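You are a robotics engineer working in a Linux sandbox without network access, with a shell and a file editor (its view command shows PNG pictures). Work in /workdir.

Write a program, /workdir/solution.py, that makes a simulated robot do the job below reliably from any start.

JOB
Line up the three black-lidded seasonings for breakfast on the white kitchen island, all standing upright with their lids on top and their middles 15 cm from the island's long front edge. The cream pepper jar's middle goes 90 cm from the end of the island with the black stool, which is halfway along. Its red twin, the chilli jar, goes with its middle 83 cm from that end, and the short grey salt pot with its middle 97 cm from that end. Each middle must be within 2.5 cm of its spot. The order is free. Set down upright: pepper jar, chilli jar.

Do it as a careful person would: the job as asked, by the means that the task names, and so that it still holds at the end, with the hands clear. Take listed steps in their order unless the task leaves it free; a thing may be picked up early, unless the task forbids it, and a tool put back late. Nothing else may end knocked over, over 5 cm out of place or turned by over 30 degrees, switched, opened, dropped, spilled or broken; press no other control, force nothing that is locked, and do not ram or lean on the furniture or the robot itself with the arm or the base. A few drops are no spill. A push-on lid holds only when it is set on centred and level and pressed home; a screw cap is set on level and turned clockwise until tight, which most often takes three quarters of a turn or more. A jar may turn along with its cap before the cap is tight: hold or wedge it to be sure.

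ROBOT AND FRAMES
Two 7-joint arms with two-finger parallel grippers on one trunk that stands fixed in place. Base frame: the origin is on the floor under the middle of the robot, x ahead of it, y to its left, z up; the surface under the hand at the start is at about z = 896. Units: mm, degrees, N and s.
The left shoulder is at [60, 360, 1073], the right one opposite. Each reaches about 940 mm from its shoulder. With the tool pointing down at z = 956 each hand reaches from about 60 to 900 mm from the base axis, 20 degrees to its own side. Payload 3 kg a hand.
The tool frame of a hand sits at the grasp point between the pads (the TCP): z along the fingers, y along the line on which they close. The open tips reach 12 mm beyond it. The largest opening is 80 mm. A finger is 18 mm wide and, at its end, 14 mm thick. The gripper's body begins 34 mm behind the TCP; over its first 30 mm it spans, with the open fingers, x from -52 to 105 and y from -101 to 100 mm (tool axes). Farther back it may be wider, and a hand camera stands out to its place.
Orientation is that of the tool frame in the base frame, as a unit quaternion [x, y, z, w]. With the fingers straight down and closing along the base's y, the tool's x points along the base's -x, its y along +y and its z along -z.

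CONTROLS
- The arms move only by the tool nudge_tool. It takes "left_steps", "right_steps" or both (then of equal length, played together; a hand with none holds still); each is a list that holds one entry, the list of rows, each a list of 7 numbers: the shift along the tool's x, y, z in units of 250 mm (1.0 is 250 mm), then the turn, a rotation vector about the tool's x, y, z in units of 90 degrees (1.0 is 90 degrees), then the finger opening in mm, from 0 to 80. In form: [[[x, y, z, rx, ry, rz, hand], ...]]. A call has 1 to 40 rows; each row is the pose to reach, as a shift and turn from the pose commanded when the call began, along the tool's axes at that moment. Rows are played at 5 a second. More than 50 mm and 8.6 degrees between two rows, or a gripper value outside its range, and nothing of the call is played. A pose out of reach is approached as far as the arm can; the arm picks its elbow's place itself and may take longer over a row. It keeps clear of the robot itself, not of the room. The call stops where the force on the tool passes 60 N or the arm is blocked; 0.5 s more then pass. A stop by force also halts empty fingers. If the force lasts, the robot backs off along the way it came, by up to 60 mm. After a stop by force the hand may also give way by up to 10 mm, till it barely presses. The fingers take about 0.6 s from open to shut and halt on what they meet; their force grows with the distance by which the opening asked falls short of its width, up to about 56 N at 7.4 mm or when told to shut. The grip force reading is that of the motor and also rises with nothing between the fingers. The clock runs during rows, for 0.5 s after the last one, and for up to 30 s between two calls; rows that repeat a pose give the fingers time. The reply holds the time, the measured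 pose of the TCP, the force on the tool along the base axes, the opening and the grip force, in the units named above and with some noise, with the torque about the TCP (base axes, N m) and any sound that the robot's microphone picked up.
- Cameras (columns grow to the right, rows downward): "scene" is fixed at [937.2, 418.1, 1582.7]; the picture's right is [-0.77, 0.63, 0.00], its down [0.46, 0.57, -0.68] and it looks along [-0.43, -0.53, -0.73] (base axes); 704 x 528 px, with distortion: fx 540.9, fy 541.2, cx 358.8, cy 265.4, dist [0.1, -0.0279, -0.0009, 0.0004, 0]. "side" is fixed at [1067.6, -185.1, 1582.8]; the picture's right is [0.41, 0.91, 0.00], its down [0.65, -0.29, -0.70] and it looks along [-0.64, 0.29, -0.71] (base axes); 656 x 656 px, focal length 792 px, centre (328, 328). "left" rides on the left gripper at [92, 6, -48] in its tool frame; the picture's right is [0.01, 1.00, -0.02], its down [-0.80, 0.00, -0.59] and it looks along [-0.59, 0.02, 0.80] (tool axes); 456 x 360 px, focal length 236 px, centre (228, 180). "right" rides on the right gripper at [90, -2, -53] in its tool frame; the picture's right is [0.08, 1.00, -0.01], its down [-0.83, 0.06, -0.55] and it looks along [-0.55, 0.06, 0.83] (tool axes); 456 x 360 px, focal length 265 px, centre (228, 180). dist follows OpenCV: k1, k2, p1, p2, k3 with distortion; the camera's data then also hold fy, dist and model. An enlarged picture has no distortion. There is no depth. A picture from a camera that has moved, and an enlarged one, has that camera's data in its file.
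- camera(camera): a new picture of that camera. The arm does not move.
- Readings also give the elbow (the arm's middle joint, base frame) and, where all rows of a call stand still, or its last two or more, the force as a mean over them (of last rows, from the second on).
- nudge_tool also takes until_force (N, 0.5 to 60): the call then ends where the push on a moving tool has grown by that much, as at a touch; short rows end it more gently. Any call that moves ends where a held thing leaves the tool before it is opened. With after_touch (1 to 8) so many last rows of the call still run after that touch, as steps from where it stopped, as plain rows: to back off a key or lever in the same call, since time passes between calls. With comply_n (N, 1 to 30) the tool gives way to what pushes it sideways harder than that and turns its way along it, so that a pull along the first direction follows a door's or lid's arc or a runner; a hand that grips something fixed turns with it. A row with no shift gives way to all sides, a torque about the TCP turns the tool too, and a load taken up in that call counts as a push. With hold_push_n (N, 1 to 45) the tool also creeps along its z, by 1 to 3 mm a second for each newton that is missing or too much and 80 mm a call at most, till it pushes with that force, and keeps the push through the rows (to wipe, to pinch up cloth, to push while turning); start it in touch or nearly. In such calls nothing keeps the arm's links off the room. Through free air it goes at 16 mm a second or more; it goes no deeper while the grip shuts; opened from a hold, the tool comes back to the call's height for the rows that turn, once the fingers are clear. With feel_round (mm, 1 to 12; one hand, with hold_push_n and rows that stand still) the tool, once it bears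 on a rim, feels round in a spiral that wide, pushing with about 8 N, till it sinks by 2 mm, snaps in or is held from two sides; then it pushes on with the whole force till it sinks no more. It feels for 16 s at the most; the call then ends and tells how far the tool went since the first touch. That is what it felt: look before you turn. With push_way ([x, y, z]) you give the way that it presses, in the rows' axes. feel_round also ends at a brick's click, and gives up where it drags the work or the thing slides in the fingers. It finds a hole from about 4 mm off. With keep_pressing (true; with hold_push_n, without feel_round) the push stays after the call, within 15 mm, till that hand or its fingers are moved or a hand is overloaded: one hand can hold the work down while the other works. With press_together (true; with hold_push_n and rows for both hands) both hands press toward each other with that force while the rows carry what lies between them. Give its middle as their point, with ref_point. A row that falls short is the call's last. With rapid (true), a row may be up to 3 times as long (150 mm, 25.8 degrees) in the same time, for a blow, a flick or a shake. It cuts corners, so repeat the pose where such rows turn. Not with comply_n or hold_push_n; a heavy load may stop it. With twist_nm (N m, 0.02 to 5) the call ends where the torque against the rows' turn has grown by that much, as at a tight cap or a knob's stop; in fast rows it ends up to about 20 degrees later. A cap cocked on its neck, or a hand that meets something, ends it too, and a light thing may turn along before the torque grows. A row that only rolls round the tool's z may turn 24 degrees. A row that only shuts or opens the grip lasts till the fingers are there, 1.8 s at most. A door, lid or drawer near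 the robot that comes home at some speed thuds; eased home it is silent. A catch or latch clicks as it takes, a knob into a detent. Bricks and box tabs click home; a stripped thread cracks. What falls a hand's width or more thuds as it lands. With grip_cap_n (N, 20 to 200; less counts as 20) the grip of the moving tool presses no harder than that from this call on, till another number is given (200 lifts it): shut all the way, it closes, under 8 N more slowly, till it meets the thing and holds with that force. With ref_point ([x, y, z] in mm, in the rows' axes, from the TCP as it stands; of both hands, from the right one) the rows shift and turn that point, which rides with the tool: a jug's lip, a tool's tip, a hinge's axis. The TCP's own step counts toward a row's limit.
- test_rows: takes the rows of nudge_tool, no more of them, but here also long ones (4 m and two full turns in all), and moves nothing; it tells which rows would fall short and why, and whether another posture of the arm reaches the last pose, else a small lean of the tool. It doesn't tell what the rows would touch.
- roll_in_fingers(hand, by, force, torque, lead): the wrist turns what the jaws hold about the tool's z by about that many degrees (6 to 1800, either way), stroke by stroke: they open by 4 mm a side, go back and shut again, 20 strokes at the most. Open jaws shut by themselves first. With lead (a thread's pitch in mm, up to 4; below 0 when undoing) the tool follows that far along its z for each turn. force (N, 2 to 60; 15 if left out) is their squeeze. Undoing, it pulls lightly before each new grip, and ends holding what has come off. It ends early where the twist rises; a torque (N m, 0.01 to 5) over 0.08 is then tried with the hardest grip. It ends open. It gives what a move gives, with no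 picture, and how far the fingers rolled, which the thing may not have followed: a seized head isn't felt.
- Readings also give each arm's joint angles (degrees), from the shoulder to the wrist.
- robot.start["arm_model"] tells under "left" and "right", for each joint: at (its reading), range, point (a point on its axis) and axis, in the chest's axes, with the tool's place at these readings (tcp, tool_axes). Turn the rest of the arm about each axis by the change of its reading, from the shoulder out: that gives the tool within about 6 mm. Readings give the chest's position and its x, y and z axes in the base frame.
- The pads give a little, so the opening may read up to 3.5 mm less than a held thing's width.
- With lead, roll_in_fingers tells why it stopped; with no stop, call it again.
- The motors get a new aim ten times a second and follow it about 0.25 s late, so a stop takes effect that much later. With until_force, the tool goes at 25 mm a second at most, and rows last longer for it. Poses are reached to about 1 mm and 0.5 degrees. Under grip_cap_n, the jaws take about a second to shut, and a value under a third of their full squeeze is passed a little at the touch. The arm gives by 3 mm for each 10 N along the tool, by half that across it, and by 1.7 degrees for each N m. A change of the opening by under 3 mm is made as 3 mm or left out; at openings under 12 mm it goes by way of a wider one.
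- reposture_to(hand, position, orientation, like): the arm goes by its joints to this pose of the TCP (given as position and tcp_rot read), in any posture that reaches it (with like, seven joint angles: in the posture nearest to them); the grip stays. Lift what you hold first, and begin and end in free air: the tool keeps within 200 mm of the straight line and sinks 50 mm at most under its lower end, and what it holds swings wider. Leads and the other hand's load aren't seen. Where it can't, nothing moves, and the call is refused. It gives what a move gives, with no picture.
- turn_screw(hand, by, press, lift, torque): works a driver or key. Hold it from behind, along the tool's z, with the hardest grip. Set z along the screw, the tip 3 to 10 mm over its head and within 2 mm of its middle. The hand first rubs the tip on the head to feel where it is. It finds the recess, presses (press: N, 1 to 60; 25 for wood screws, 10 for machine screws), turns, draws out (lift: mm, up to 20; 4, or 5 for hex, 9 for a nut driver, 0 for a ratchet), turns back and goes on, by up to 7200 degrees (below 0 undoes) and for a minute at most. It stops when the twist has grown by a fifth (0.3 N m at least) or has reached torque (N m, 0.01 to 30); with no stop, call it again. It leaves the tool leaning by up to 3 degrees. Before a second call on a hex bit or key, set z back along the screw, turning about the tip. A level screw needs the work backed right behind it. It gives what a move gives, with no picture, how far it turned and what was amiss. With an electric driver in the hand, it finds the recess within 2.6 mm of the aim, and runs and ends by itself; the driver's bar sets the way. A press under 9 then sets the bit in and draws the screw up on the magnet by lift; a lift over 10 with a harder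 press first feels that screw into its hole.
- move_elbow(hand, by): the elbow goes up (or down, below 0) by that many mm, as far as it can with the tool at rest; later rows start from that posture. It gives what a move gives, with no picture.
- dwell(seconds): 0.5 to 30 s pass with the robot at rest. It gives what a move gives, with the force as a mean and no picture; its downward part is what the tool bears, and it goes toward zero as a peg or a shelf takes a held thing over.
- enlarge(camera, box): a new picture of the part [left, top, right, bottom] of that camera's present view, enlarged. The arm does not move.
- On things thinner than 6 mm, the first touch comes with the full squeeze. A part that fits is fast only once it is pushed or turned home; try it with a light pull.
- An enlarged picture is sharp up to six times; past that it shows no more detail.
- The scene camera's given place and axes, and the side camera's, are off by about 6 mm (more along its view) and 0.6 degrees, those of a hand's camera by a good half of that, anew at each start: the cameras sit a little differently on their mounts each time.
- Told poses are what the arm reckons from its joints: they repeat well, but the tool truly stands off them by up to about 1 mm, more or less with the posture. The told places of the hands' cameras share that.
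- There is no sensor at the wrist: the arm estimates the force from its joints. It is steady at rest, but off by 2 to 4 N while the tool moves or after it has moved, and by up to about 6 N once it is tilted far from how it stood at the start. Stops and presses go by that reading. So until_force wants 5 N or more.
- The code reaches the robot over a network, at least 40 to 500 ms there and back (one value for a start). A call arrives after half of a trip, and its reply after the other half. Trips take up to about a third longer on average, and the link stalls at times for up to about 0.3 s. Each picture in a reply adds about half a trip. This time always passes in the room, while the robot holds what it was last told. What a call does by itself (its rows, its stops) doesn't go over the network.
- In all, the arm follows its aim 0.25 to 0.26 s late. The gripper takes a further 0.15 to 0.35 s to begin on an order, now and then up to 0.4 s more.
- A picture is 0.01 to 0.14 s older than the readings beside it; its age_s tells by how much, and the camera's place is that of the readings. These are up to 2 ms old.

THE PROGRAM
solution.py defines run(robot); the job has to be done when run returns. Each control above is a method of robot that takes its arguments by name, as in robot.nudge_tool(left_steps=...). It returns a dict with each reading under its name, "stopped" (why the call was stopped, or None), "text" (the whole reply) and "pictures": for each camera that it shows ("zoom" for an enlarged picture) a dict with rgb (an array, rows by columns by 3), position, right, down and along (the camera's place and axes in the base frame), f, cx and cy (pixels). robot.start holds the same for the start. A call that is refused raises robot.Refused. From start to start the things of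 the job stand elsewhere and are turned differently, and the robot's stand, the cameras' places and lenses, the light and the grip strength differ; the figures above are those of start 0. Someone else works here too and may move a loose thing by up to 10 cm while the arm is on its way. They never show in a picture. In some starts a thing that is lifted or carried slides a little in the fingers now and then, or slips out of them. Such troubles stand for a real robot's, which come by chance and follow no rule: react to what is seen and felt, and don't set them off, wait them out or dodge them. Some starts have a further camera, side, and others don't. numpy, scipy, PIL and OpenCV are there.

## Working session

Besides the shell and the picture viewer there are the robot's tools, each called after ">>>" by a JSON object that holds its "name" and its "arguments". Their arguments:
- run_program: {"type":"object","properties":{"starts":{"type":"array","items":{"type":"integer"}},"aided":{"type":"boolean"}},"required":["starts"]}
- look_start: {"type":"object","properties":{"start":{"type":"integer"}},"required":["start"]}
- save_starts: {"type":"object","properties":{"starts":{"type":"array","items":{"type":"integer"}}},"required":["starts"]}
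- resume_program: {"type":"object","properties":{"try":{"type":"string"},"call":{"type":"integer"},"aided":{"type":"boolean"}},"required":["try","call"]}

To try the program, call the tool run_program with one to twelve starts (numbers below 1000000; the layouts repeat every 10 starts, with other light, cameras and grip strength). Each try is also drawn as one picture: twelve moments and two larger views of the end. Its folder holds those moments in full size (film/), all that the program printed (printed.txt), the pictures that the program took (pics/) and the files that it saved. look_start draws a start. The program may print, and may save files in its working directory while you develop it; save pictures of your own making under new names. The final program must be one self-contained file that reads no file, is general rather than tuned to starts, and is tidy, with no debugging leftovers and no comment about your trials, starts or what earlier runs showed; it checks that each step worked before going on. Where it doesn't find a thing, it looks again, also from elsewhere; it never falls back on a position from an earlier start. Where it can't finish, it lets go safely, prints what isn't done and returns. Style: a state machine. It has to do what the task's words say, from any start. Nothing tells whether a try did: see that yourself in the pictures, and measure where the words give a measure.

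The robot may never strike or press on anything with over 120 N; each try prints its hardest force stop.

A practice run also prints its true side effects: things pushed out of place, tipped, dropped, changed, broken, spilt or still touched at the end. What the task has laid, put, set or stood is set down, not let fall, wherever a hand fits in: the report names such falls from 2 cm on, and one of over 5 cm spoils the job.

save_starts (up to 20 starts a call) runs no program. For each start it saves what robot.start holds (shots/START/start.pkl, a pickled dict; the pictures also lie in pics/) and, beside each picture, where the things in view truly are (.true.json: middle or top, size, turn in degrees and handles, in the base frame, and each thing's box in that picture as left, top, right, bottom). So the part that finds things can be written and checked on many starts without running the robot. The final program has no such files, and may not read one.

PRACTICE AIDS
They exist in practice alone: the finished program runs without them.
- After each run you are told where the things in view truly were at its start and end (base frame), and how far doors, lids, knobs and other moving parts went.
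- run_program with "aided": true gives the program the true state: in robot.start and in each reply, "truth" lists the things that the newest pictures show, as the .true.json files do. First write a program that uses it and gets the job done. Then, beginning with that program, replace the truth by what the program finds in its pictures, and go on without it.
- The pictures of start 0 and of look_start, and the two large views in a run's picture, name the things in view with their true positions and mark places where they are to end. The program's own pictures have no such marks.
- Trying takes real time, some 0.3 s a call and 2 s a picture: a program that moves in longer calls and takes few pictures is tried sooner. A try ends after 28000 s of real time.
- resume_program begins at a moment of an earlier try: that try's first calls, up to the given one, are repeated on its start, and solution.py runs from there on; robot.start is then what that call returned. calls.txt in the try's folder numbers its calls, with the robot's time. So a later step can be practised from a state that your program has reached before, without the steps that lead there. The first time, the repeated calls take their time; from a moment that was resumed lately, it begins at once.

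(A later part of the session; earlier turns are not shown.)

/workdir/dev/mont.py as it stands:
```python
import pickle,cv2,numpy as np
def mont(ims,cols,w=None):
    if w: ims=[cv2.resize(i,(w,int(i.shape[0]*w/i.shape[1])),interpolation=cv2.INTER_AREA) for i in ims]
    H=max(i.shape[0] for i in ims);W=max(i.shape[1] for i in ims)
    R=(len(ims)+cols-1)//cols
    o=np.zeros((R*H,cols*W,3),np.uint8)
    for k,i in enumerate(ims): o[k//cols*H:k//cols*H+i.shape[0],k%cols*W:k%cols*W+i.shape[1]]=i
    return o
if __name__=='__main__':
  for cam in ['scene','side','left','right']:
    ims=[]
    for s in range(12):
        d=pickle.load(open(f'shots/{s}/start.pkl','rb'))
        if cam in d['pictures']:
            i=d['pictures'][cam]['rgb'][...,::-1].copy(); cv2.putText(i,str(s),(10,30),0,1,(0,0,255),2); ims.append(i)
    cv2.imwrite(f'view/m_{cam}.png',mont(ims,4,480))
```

>>> {"name": "run_program", "arguments": {"starts": [0], "aided": true}}

```text
start 0: the program ran to its end; ended at 32 s after 33 calls; force stops 0; side effects: none; picture: runs/003_start0/film.png
truly, at the start (base frame, mm): white pepper jar middle [606.0, -83.0, 941.0], turned 87.0 degrees; island front top [690.0, 18.0, 896.0], turned -178.0 degrees; chilli jar middle [631.0, -208.0, 941.0], turned -67.0 degrees; salt pot middle [704.0, 195.0, 916.0], turned 41.0 degrees; drinking glass middle [918.0, -86.0, 951.0], turned -178.0 degrees; teaspoon middle [887.0, 299.0, 904.0], turned 129.0 degrees; water jug middle [969.0, -361.0, 1001.0], turned -70.0 degrees; used capsule bowl middle [905.0, 112.0, 922.0], turned 155.0 degrees
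truly, at the end (base frame, mm): white pepper jar middle [606.0, -83.0, 941.0], turned 87.0 degrees; island front top [690.0, 18.0, 896.0], turned -178.0 degrees; chilli jar middle [631.0, -208.0, 941.0], turned -67.0 degrees; salt pot middle [704.0, 195.0, 916.0], turned 41.0 degrees; drinking glass middle [918.0, -86.0, 951.0], turned -178.0 degrees; used capsule bowl middle [905.0, 112.0, 922.0], turned 155.0 degrees; water jug middle [969.0, -361.0, 1001.0], turned -70.0 degrees
from here)', 'truth': [{'name': 'white pepper jar', 'centre': [606.0, -83.0, 941.0], 'size': [45.0, 45.0, 89.0], 'yaw': 87.0, 'tilt': 0, 'foot_top_z': [896.0, 986.0]}, {'name': 'island front', 'top': [690.0, 18.0, 896.0], 'size': [220.0, 1700.0], 'yaw': -178.0}, {'name': 'chilli jar', 'centre': [631.0, -208.0, 941.0], 'size': [45.0, 45.0, 89.0], 'yaw': -67.0, 'tilt': 0, 'foot_top_z': [896.0, 986.0]}, {'name': 'salt pot', 'centre': [704.0, 195.0, 916.0], 'size': [56.0, 56.0, 40.0], 'yaw': 41.0, 'tilt': 0, 'foot_top_z': [896.0, 936.0]}], 'pictures': {}}
{'stopped': None, 'text': 'left hand would fall short: row 2 (row 2: the arm is stretched; short by 160.0 mm and 0.0 degrees; no clear posture reaches the last pose from here; it does with the tool turned by [14.0, -27.0, 0.0] degrees about the base axes)', 'left hand would fall short': 'row 2 (row 2: the arm is stretched; short by 160.0 mm and 0.0 degrees; no clear posture reaches the last pose from here; it does with the tool turned by [14.0, -27.0, 0.0] degrees about the base axes)', 'truth': [{'name': 'white pepper jar', 'centre': [606.0, -83.0, 941.0], 'size': [45.0, 45.0, 89.0], 'yaw': 87.0, 'tilt': 0, 'foot_top_z': [896.0, 986.0]}, {'name': 'island front', 'top': [690.0, 18.0, 896.0], 'size': [220.0, 1700.0], 'yaw': -178.0}, {'name': 'chilli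 jar', 'centre': [631.0, -208.0, 941.0], 'size': [45.0, 45.0, 89.0], 'yaw': -67.0, 'tilt': 0, 'foot_top_z': [896.0, 986.0]}, {'name': 'salt pot', 'centre': [704.0, 195.0, 916.0], 'size': [56.0, 56.0, 40.0], 'yaw': 41.0, 'tilt': 0, 'foot_top_z': [896.0, 936.0]}], 'pictures': {}}
go {'left': (array([ 550,  400, 1330]), [549.7, 400.0, 1330.0], [-6.3, -8.2, 1.4, 89.5, 0.2, 98.8, -4.7]), 'right': (array([ 550, -250, 1330]), [548.2, -249.1, 1330.7], [0.2, -6.8, 11.4, 87.8, 1.3, 98.7, 11.7])} None [] 18.0 5.2
go {'right': (array([ 690,  -20, 1050]), [689.6, -20.5, 1050.1], [15.5, 33.0, 17.6, 76.1, -10.0, 72.5, 33.6])} None [] 21.1 5.1
pic side 0.9
pic scene 1.2
pic right 0.8
go {'right': (array([ 690,  -20, 1050]), [690.0, -20.3, 1049.9], [10.9, 34.2, 24.1, 75.6, -13.5, 73.3, -9.9])} None [] 24.4 3.3
pic side 0.9
pic scene 1.2
pic right 0.8
go {'right': (array([ 690,  -20, 1050]), [689.9, -20.0, 1050.5], [6.6, 35.2, 30.5, 75.8, -17.9, 73.5, -52.7])} None [] 27.7 3.4
pic side 0.9
pic scene 1.2
pic right 0.8
go {'right': (array([ 690,  -20, 1050]), [689.5, -20.0, 1049.3], [0.9, 37.6, 39.1, 75.8, -23.7, 74.5, -94.8])} None [] 31.0 3.2
pic side 0.9
pic scene 1.2
pic right 0.9
```

```bash
cd /workdir/runs/003_start0; ls . pics film; cut -c1-420 printed.txt | head -90
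```

```text
.:
calls.txt
film
film.png
log.pkl
pics
printed.txt
solution.py

film:
00_0s.png
01_5s.png
02_5s.png
03_10s.png
04_18s.png
05_22s.png
06_22s.png
07_25s.png
08_28s.png
09_32s.png
10_32s.png
11_32s.png

pics:
000_left.json
000_left.png
000_right.json
000_right.png
000_scene.json
000_scene.png
000_side.json
000_side.png
002_left.json
002_left.png
003_right.json
003_right.png
006_left.json
006_left.png
007_right.json
007_right.png
009_left.json
009_left.png
010_right.json
010_right.png
013_left.json
013_left.png
014_right.json
014_right.png
015_zoom.json
015_zoom.png
016_zoom.json
016_zoom.png
022_side.json
022_side.png
023_scene.json
023_scene.png
024_right.json
024_right.png
026_side.json
026_side.png
027_scene.json
027_scene.png
028_right.json
028_right.png
030_side.json
030_side.png
031_scene.json
031_scene.png
032_right.json
032_right.png
034_side.json
034_side.png
035_scene.json
035_scene.png
036_right.json
036_right.png
go {'left': (array([ 550,  250, 1330]), [550.1, 249.6, 1330.1], [5.6, -6.3, 6.5, 87.4, 0.8, 98.9, 12.0]), 'right': (array([ 550, -250, 1330]), [550.1, -250.6, 1329.4], [8.0, -6.3, 4.2, 87.4, 0.5, 98.9, 12.2])} None [] 2.2 2.9
t: 2.2
left_position: [550.1, 249.6, 1330.1]
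left_tcp_rot: [0.001, 1.0, 0.0, 0.0]
left_contact_force: [0.2, -0.5, 0.2]
left_moment: [0.12, 0.13, 0.01]
left_gripper_width: 79.9
left_finger_force: 0.1
left_joint angles: [5.6, -6.3, 6.5, 87.4, 0.8, 98.9, 12.0]
left_elbow: [105.9, 346.0, 1396.1]
right_position: [550.1, -250.6, 1329.4]
right_tcp_rot: [0.0, 1.0, 0.0, -0.001]
right_contact_force: [0.0, 0.5, -0.2]
right_moment: [0.04, -0.04, -0.01]
right_gripper_width: 79.9
right_finger_force: 0.1
right_joint angles: [8.0, -6.3, 4.2, 87.4, 0.5, 98.9, 12.2]
right_elbow: [106.0, -347.0, 1396.3]
left joints allow a turn about the tool's z of: [220.0, -100.0]
right joints allow a turn about the tool's z of: [100.0, -220.0]
chest position: [0.0, -0.0, 1072.9]
chest axes: [[1.0, 0.0, -0.0001], [0.0, 1.0, 0.0], [0.0001, 0.0, 1.0]]
pic left 0.8
pic right 0.9
taken dict_keys(['stopped', 'text', 'taken', 'truth', 'pictures'])
go {'left': (array([ 620,  250, 1330]), [609.7, 250.5, 1329.4], [7.3, 32.2, 6.1, 29.3, 0.8, 135.3, 13.6]), 'right': (array([ 620, -250, 1330]), [609.7, -249.5, 1330.1], [8.3, 32.8, 4.1, 28.1, 1.8, 135.8, 13.1])} None [] 5.0 3.1
pic left 1.1
pic right 1.0
go {'left': (array([ 520,  750, 1330]), [521.9, 730.2, 1326.8], [-33.3, 34.9, -13.2, 26.2, 6.0, 129.5, -12.4]), 'right': (array([ 520, -750, 1330]), [520.3, -730.1, 1328.5], [-32.9, 35.6, -15.1, 24.7, 7.3, 130.4, -13.0])} None [] 9.6 6.2
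pic left 0.7
pic right 0.8
go {'left': (array([ 450,  950, 1300]), [505.0, 774.8, 1320.0], [-38.4, 35.4, -10.7, 26.8, 4.5, 126.0, -18.2]), 'right': (array([ 450, -950, 1300]), [505.3, -774.7, 1320.4], [-37.1, 36.6, -15.1, 24.8, 7.4, 126.8, -18.8])} None [] 11.8 2.6
pic left 0.7
pic right 0.8
1.00 times; it has an f, cx and cy of its own {'position': array([ 427.7,  741.8, 1380.2]), 'right': array([-0.4596,  0.888 ,  0.0164]), 'down': array([0.7856, 0.3979, 0.4739]), 'along': array([ 0.4142,  0.2307, -0.8805]), 'f': 235.9, 'cx': 228.0, 'cy': 180.0, 'age_s': 0.049, 'rgb': (360, 456, 3)}
3.00 times; it has an f, cx and cy of its own {'position': array([ 427.7,  741.8, 1380.2]), 'right': array([-0.4596,  0.888 ,  0.0165]), 'down': array([0.7856, 0.3979, 0.4739]), 'along': array([ 0.4142,  0.2307, -0.8804]), 'f': 707.7, 'cx': 237.0, 'cy': 240.0, 'age_s': 0.028, 'rgb': (360, 456, 3)}
{'stopped': None, 'text': 'left hand would fall short: row 1, 2 (row 1: the arm is stretched; short by 249.0 mm and 0.0 degrees; no clear posture reaches the last pose from here)', 'left hand would fall short': 'row 1, 2 (row 1: the arm is stretched; short by 249.0 mm and 0.0 degrees; no clear posture reaches the last pose from here)', 'truth': [{'name': 'white pepper jar', 'centre': [606.0, -83.0, 941.0], 'size': [4
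{'stopped': None, 'text': 'left hand would fall short: row 2 (row 2: the arm is stretched; short by 160.0 mm and 0.0 degrees; no clear posture reaches the last pose from here; it does with the tool turned by [14.0, -27.0, 0.0] degrees about the base axes)', 'left hand would fall short': 'row 2 (row 2: the arm is stretched; short by 160.0 mm and 0.0 degrees; no clear posture reaches the last pose from here; it does wi
go {'left': (array([ 550,  400, 1330]), [549.7, 400.0, 1330.0], [-6.3, -8.2, 1.4, 89.5, 0.2, 98.8, -4.7]), 'right': (array([ 550, -250, 1330]), [548.2, -249.1, 1330.7], [0.2, -6.8, 11.4, 87.8, 1.3, 98.7, 11.7])} None [] 18.0 5.2
go {'right': (array([ 690,  -20, 1050]), [689.6, -20.5, 1050.1], [15.5, 33.0, 17.6, 76.1, -10.0, 72.5, 33.6])} None [] 21.1 5.1
pic side 0.9
pic scene 1.2
pic right 0.8
go {'right': (array([ 690,  -20, 1050]), [690.0, -20.3, 1049.9], [10.9, 34.2, 24.1, 75.6, -13.5, 73.3, -9.9])} None [] 24.4 3.3
pic side 0.9
pic scene 1.2
pic right 0.8
go {'right': (array([ 690,  -20, 1050]), [689.9, -20.0, 1050.5], [6.6, 35.2, 30.5, 75.8, -17.9, 73.5, -52.7])} None [] 27.7 3.4
pic side 0.9
pic scene 1.2
pic right 0.8
go {'right': (array([ 690,  -20, 1050]), [689.5, -20.0, 1049.3], [0.9, 37.6, 39.1, 75.8, -23.7, 74.5, -94.8])} None [] 31.0 3.2
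pic side 0.9
pic scene 1.2
pic right 0.9
```

View /workdir/runs/003_start0/film.png

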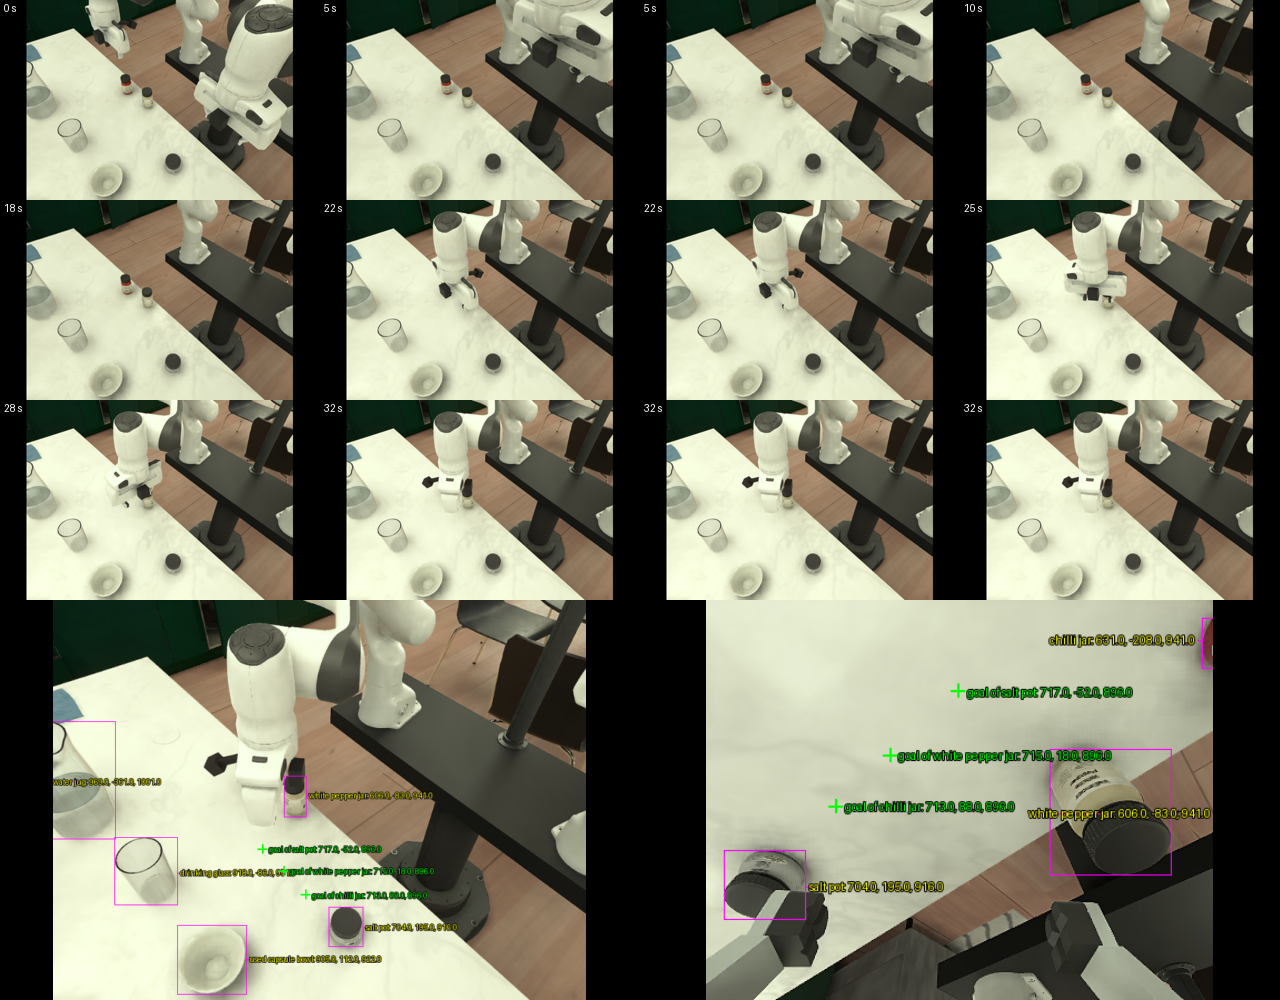

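```bash
cd /workdir; cat > dev/m.py <<'E'
import sys,cv2
sys.path.insert(0,'/workdir/dev')
from mont import mont
out,cols,w=sys.argv[1],int(sys.argv[2]),int(sys.argv[3])
ims=[]
for f in sys.argv[4:]:
    i=cv2.imread(f); cv2.putText(i,f.split('/')[-1][:-4],(5,18),0,.55,(0,0,255),2); ims.append(i)
cv2.imwrite('/workdir/view/'+out+'.png',mont(ims,cols,w or None))
E
cd runs/003_start0/pics; python3 /workdir/dev/m.py a 4 0 002_left.png 006_left.png 009_left.png 013_left.png 003_right.png 007_right.png 010_right.png 014_right.png; python3 /workdir/dev/m.py b 2 0 022_side.png 026_side.png 030_side.png 034_side.png
```

```text
(no output)
```

View /workdir/view/a.png

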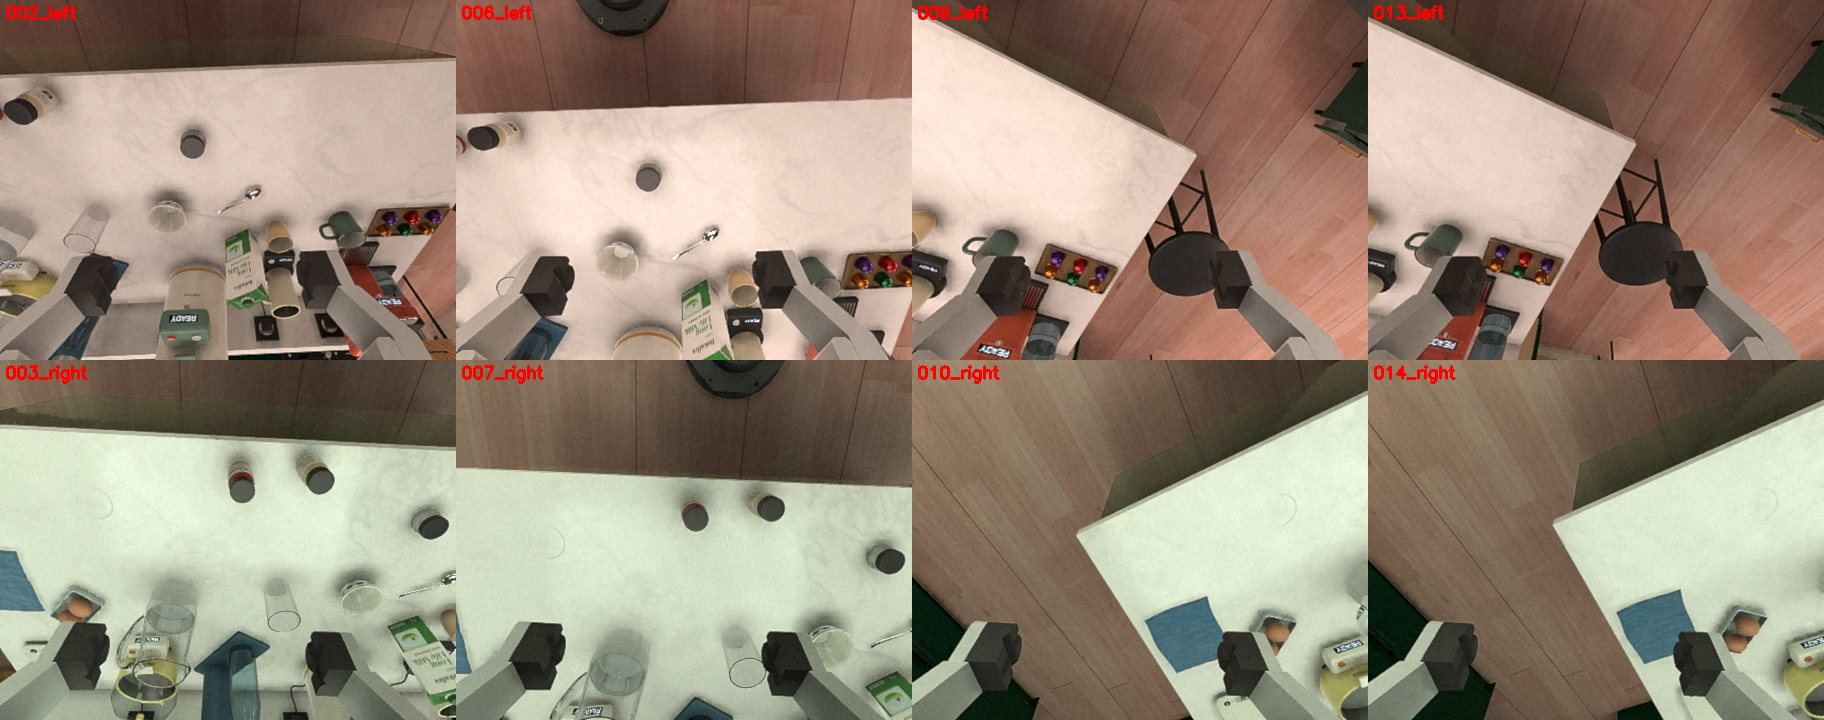

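View /workdir/view/b.png

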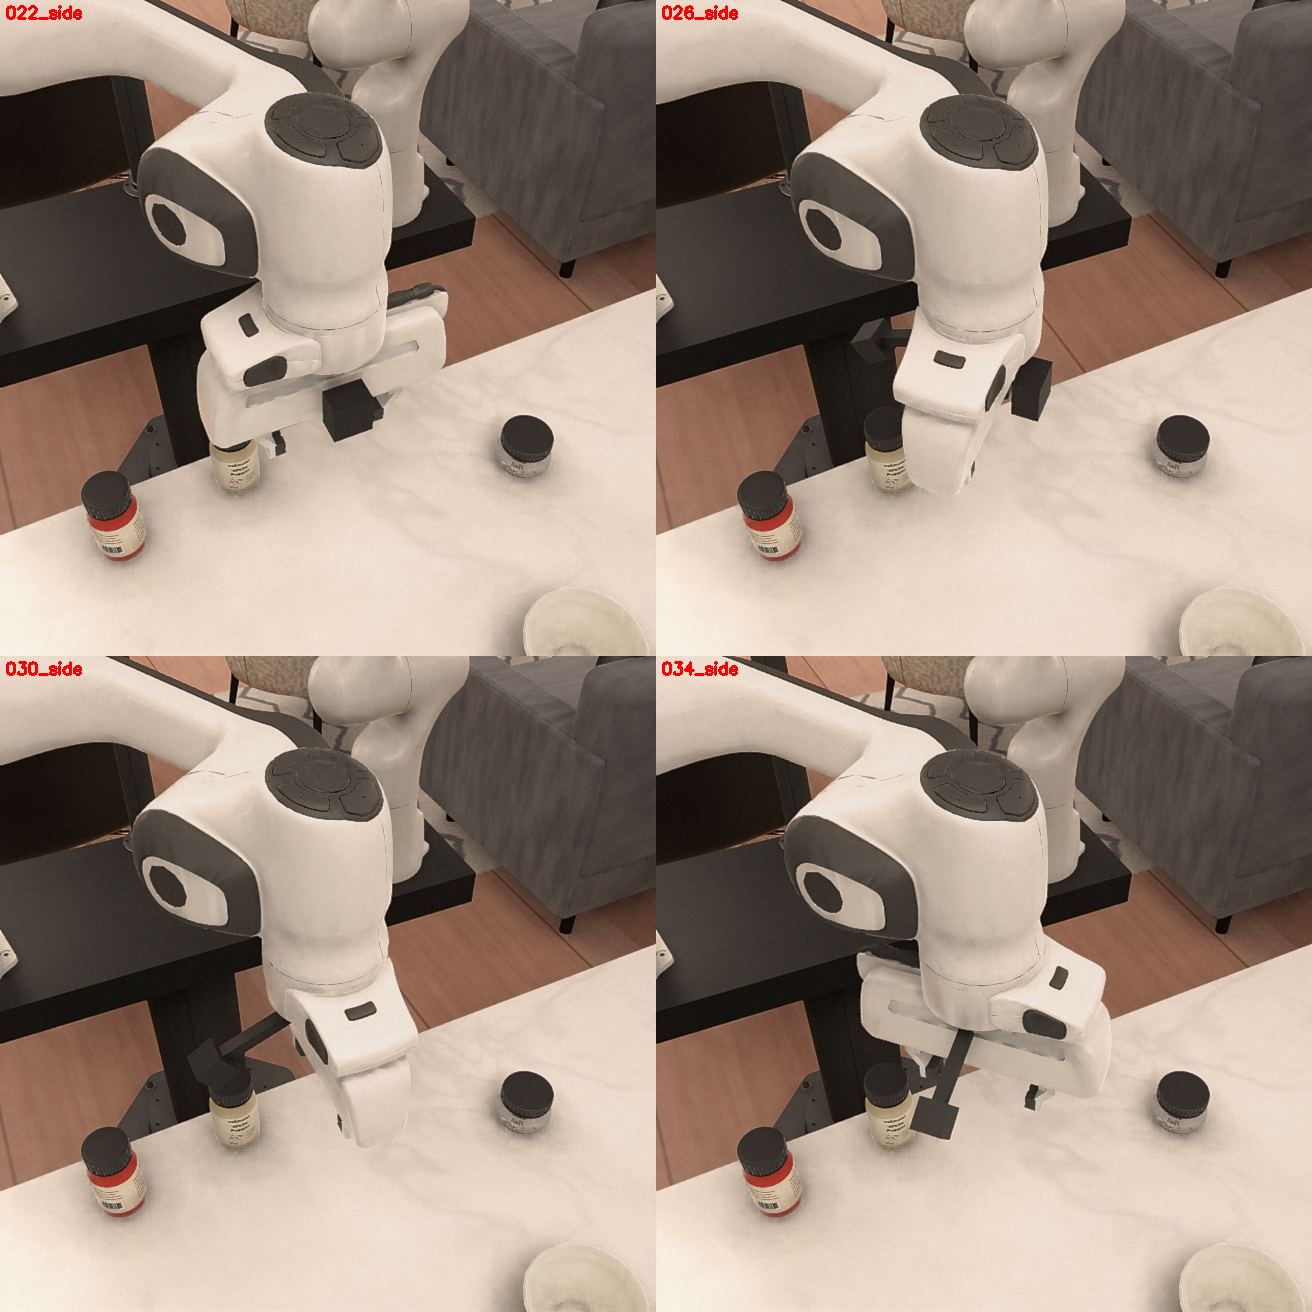

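```bash
cd /workdir; cat > dev/base.py <<'E'
import numpy as np, pickle, time
from scipy.spatial.transform import Rotation as Rot
DOWN=np.diag([-1.,1,-1])
def rot(p):
    return Rot.from_rotvec([p[5],-p[4],0],degrees=True).as_matrix()@Rot.from_euler('z',p[3],degrees=True).as_matrix()@DOWN
SURVEY=[(540,200,1300,0,-10,0),(540,480,1300,0,-10,0),(540,720,1300,25,0,0),(650,680,1300,90,15,0),(720,330,1300,90,15,-10),(690,180,1300,45,10,-10),
        (720,330,1300,-90,15,0),(700,600,1300,-90,15,10),(770,520,1300,-160,25,5),(770,180,1300,-180,25,0)]
def mir(p): return np.array(p)*[1,-1,1,-1,1,-1]
class B:
    def __init__(s,robot):
        s.r=robot; s.last=robot.start; s.log=[]; s.open={'left':80,'right':80}; s.truth={}
        s.p={h:np.array([*robot.start[h+'_position'],0,0,0.]) for h in s.open}; s.tr(robot.start)
    def tr(s,r):
        for t in r.get('truth',[]):
            o=s.truth.get(t['name'])
            if o and 'centre' in t and (np.linalg.norm(np.array(o['centre'])-t['centre'])>3 or abs(o['tilt']-t['tilt'])>3): print('   moved',t['name'],o['centre'],t['centre'],t['tilt'])
            s.truth[t['name']]=t
    def pose(s,h): return np.array(s.last[h+'_position']),Rot.from_quat(s.last[h+'_tcp_rot']).as_matrix()
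    def go(s,step=40,opt={},**t):
        n=1
        for h,p in t.items():
            d=np.array(p)-s.p[h]; n=max(n,int(np.ceil(max(np.linalg.norm(d[:3])/step,np.linalg.norm(d[3:])/7))))
        n=min(n,39)
        kw={}
        for h,p in t.items():
            p0,R0=s.pose(h); rows=[]
            for k in list(range(1,n+1))+[n]:
                q=s.p[h]+(np.array(p)-s.p[h])*k/n
                rows.append([*map(float,R0.T@(q[:3]-p0)/250),*map(float,Rot.from_matrix(R0.T@rot(q)).as_rotvec(degrees=True)/90),s.open[h]])
            kw[h+'_steps']=[rows]; s.p[h]=np.array(p,float)
        s.last=s.r.nudge_tool(**kw,**opt)
        for h in t:
            print('go',h,np.round(t[h]),'err',np.round(np.array(s.last[h+'_position'])-t[h][:3],1),'F',s.last[h+'_contact_force'],'w',s.last[h+'_gripper_width'],s.last[h+'_finger_force'],s.last['stopped'],s.last['t'],[l for l in s.last['text'].split('\n') if not l.startswith(('left','right','chest','t:'))])
            s.p[h][:3]=s.last[h+'_position']
        s.tr(s.last)
    def pic(s,c,tag=''):
        r=s.r.camera(camera=c); s.tr(r); s.log.append(dict(tag=tag,cam=c,pic=r['pictures'][c],read={k:v for k,v in s.last.items() if k not in('pictures','truth')},truth=dict(s.truth))); return r
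    def save(s): pickle.dump(s.log,open('log.pkl','wb'))
E
cat dev/base.py > solution.py; cat >> solution.py <<'E'
def run(robot):
    b=B(robot)
    for p in SURVEY:
        b.go(left=np.array(p),right=mir(p)); b.pic('left','survey'); b.pic('right','survey')
    home=np.array([420,400,1250,0,0,0])
    b.go(left=home,right=mir(home))
    b.save()
    isl=b.truth['island front']; a=np.radians(isl['yaw']+180); n=np.array([np.cos(a),np.sin(a)]); u=np.array([-n[1],n[0]]); z0=isl['top'][2]
    for name,off,yaw2 in (('salt pot',-70,0),('chilli jar',70,0),('white pepper jar',0,90)):
        g=np.array(isl['top'][:2])+25*n+off*u
        c=b.truth[name]['centre']; h='left' if c[1]>0 else 'right'; s=1 if h=='left' else -1
        top=b.truth[name]['foot_top_z'][1]
        print(name)
        for k in range(3):
            c=b.truth[name]['centre']
            b.go(**{h:np.array([c[0]-20,c[1],z0+190,0,12,0])}); b.pic(h,'hover '+name)
            if np.linalg.norm(np.array(c)-b.truth[name]['centre'])<3: break
        b.go(step=20,**{h:np.array([c[0]-8,c[1],top+30,0,12,0])}); b.pic(h,'near '+name)
        c=b.truth[name]['centre']
        b.go(step=10,**{h:np.array([c[0],c[1],top-14,0,12,0])}); b.pic(h,'at '+name)
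        b.open[h]=0; b.go(**{h:b.p[h].copy()}); b.pic(h,'shut '+name)
        b.go(step=10,**{h:b.p[h]+[0,0,30,0,0,0]})
        lift=30 if name=='salt pot' else 110
        b.go(step=15,**{h:b.p[h]+[0,0,lift-30,0,0,0]})
        y=-s*yaw2; q=np.array([*g,top-14+lift,y,12*np.cos(np.radians(y)),12*np.sin(np.radians(y))])
        b.go(step=20,**{h:(q+b.p[h])/2}); b.pic(h,'carry '+name)
        b.go(step=20,**{h:q}); b.pic(h,'carry '+name)
        b.go(step=15,**{h:q-[0,0,lift-15,0,0,0]})
        b.go(step=1.5,opt=dict(until_force=6),**{h:q-[0,0,lift+5,0,0,0]})
        b.open[h]=80; b.go(**{h:b.p[h].copy()})
        b.go(step=15,**{h:b.p[h]+[0,0,120,0,0,0]}); b.pic(h,'after '+name)
        b.go(**{h:home if s>0 else mir(home)}); b.pic(h,'home '+name)
    b.save()
E
```

```text
(no output)
```

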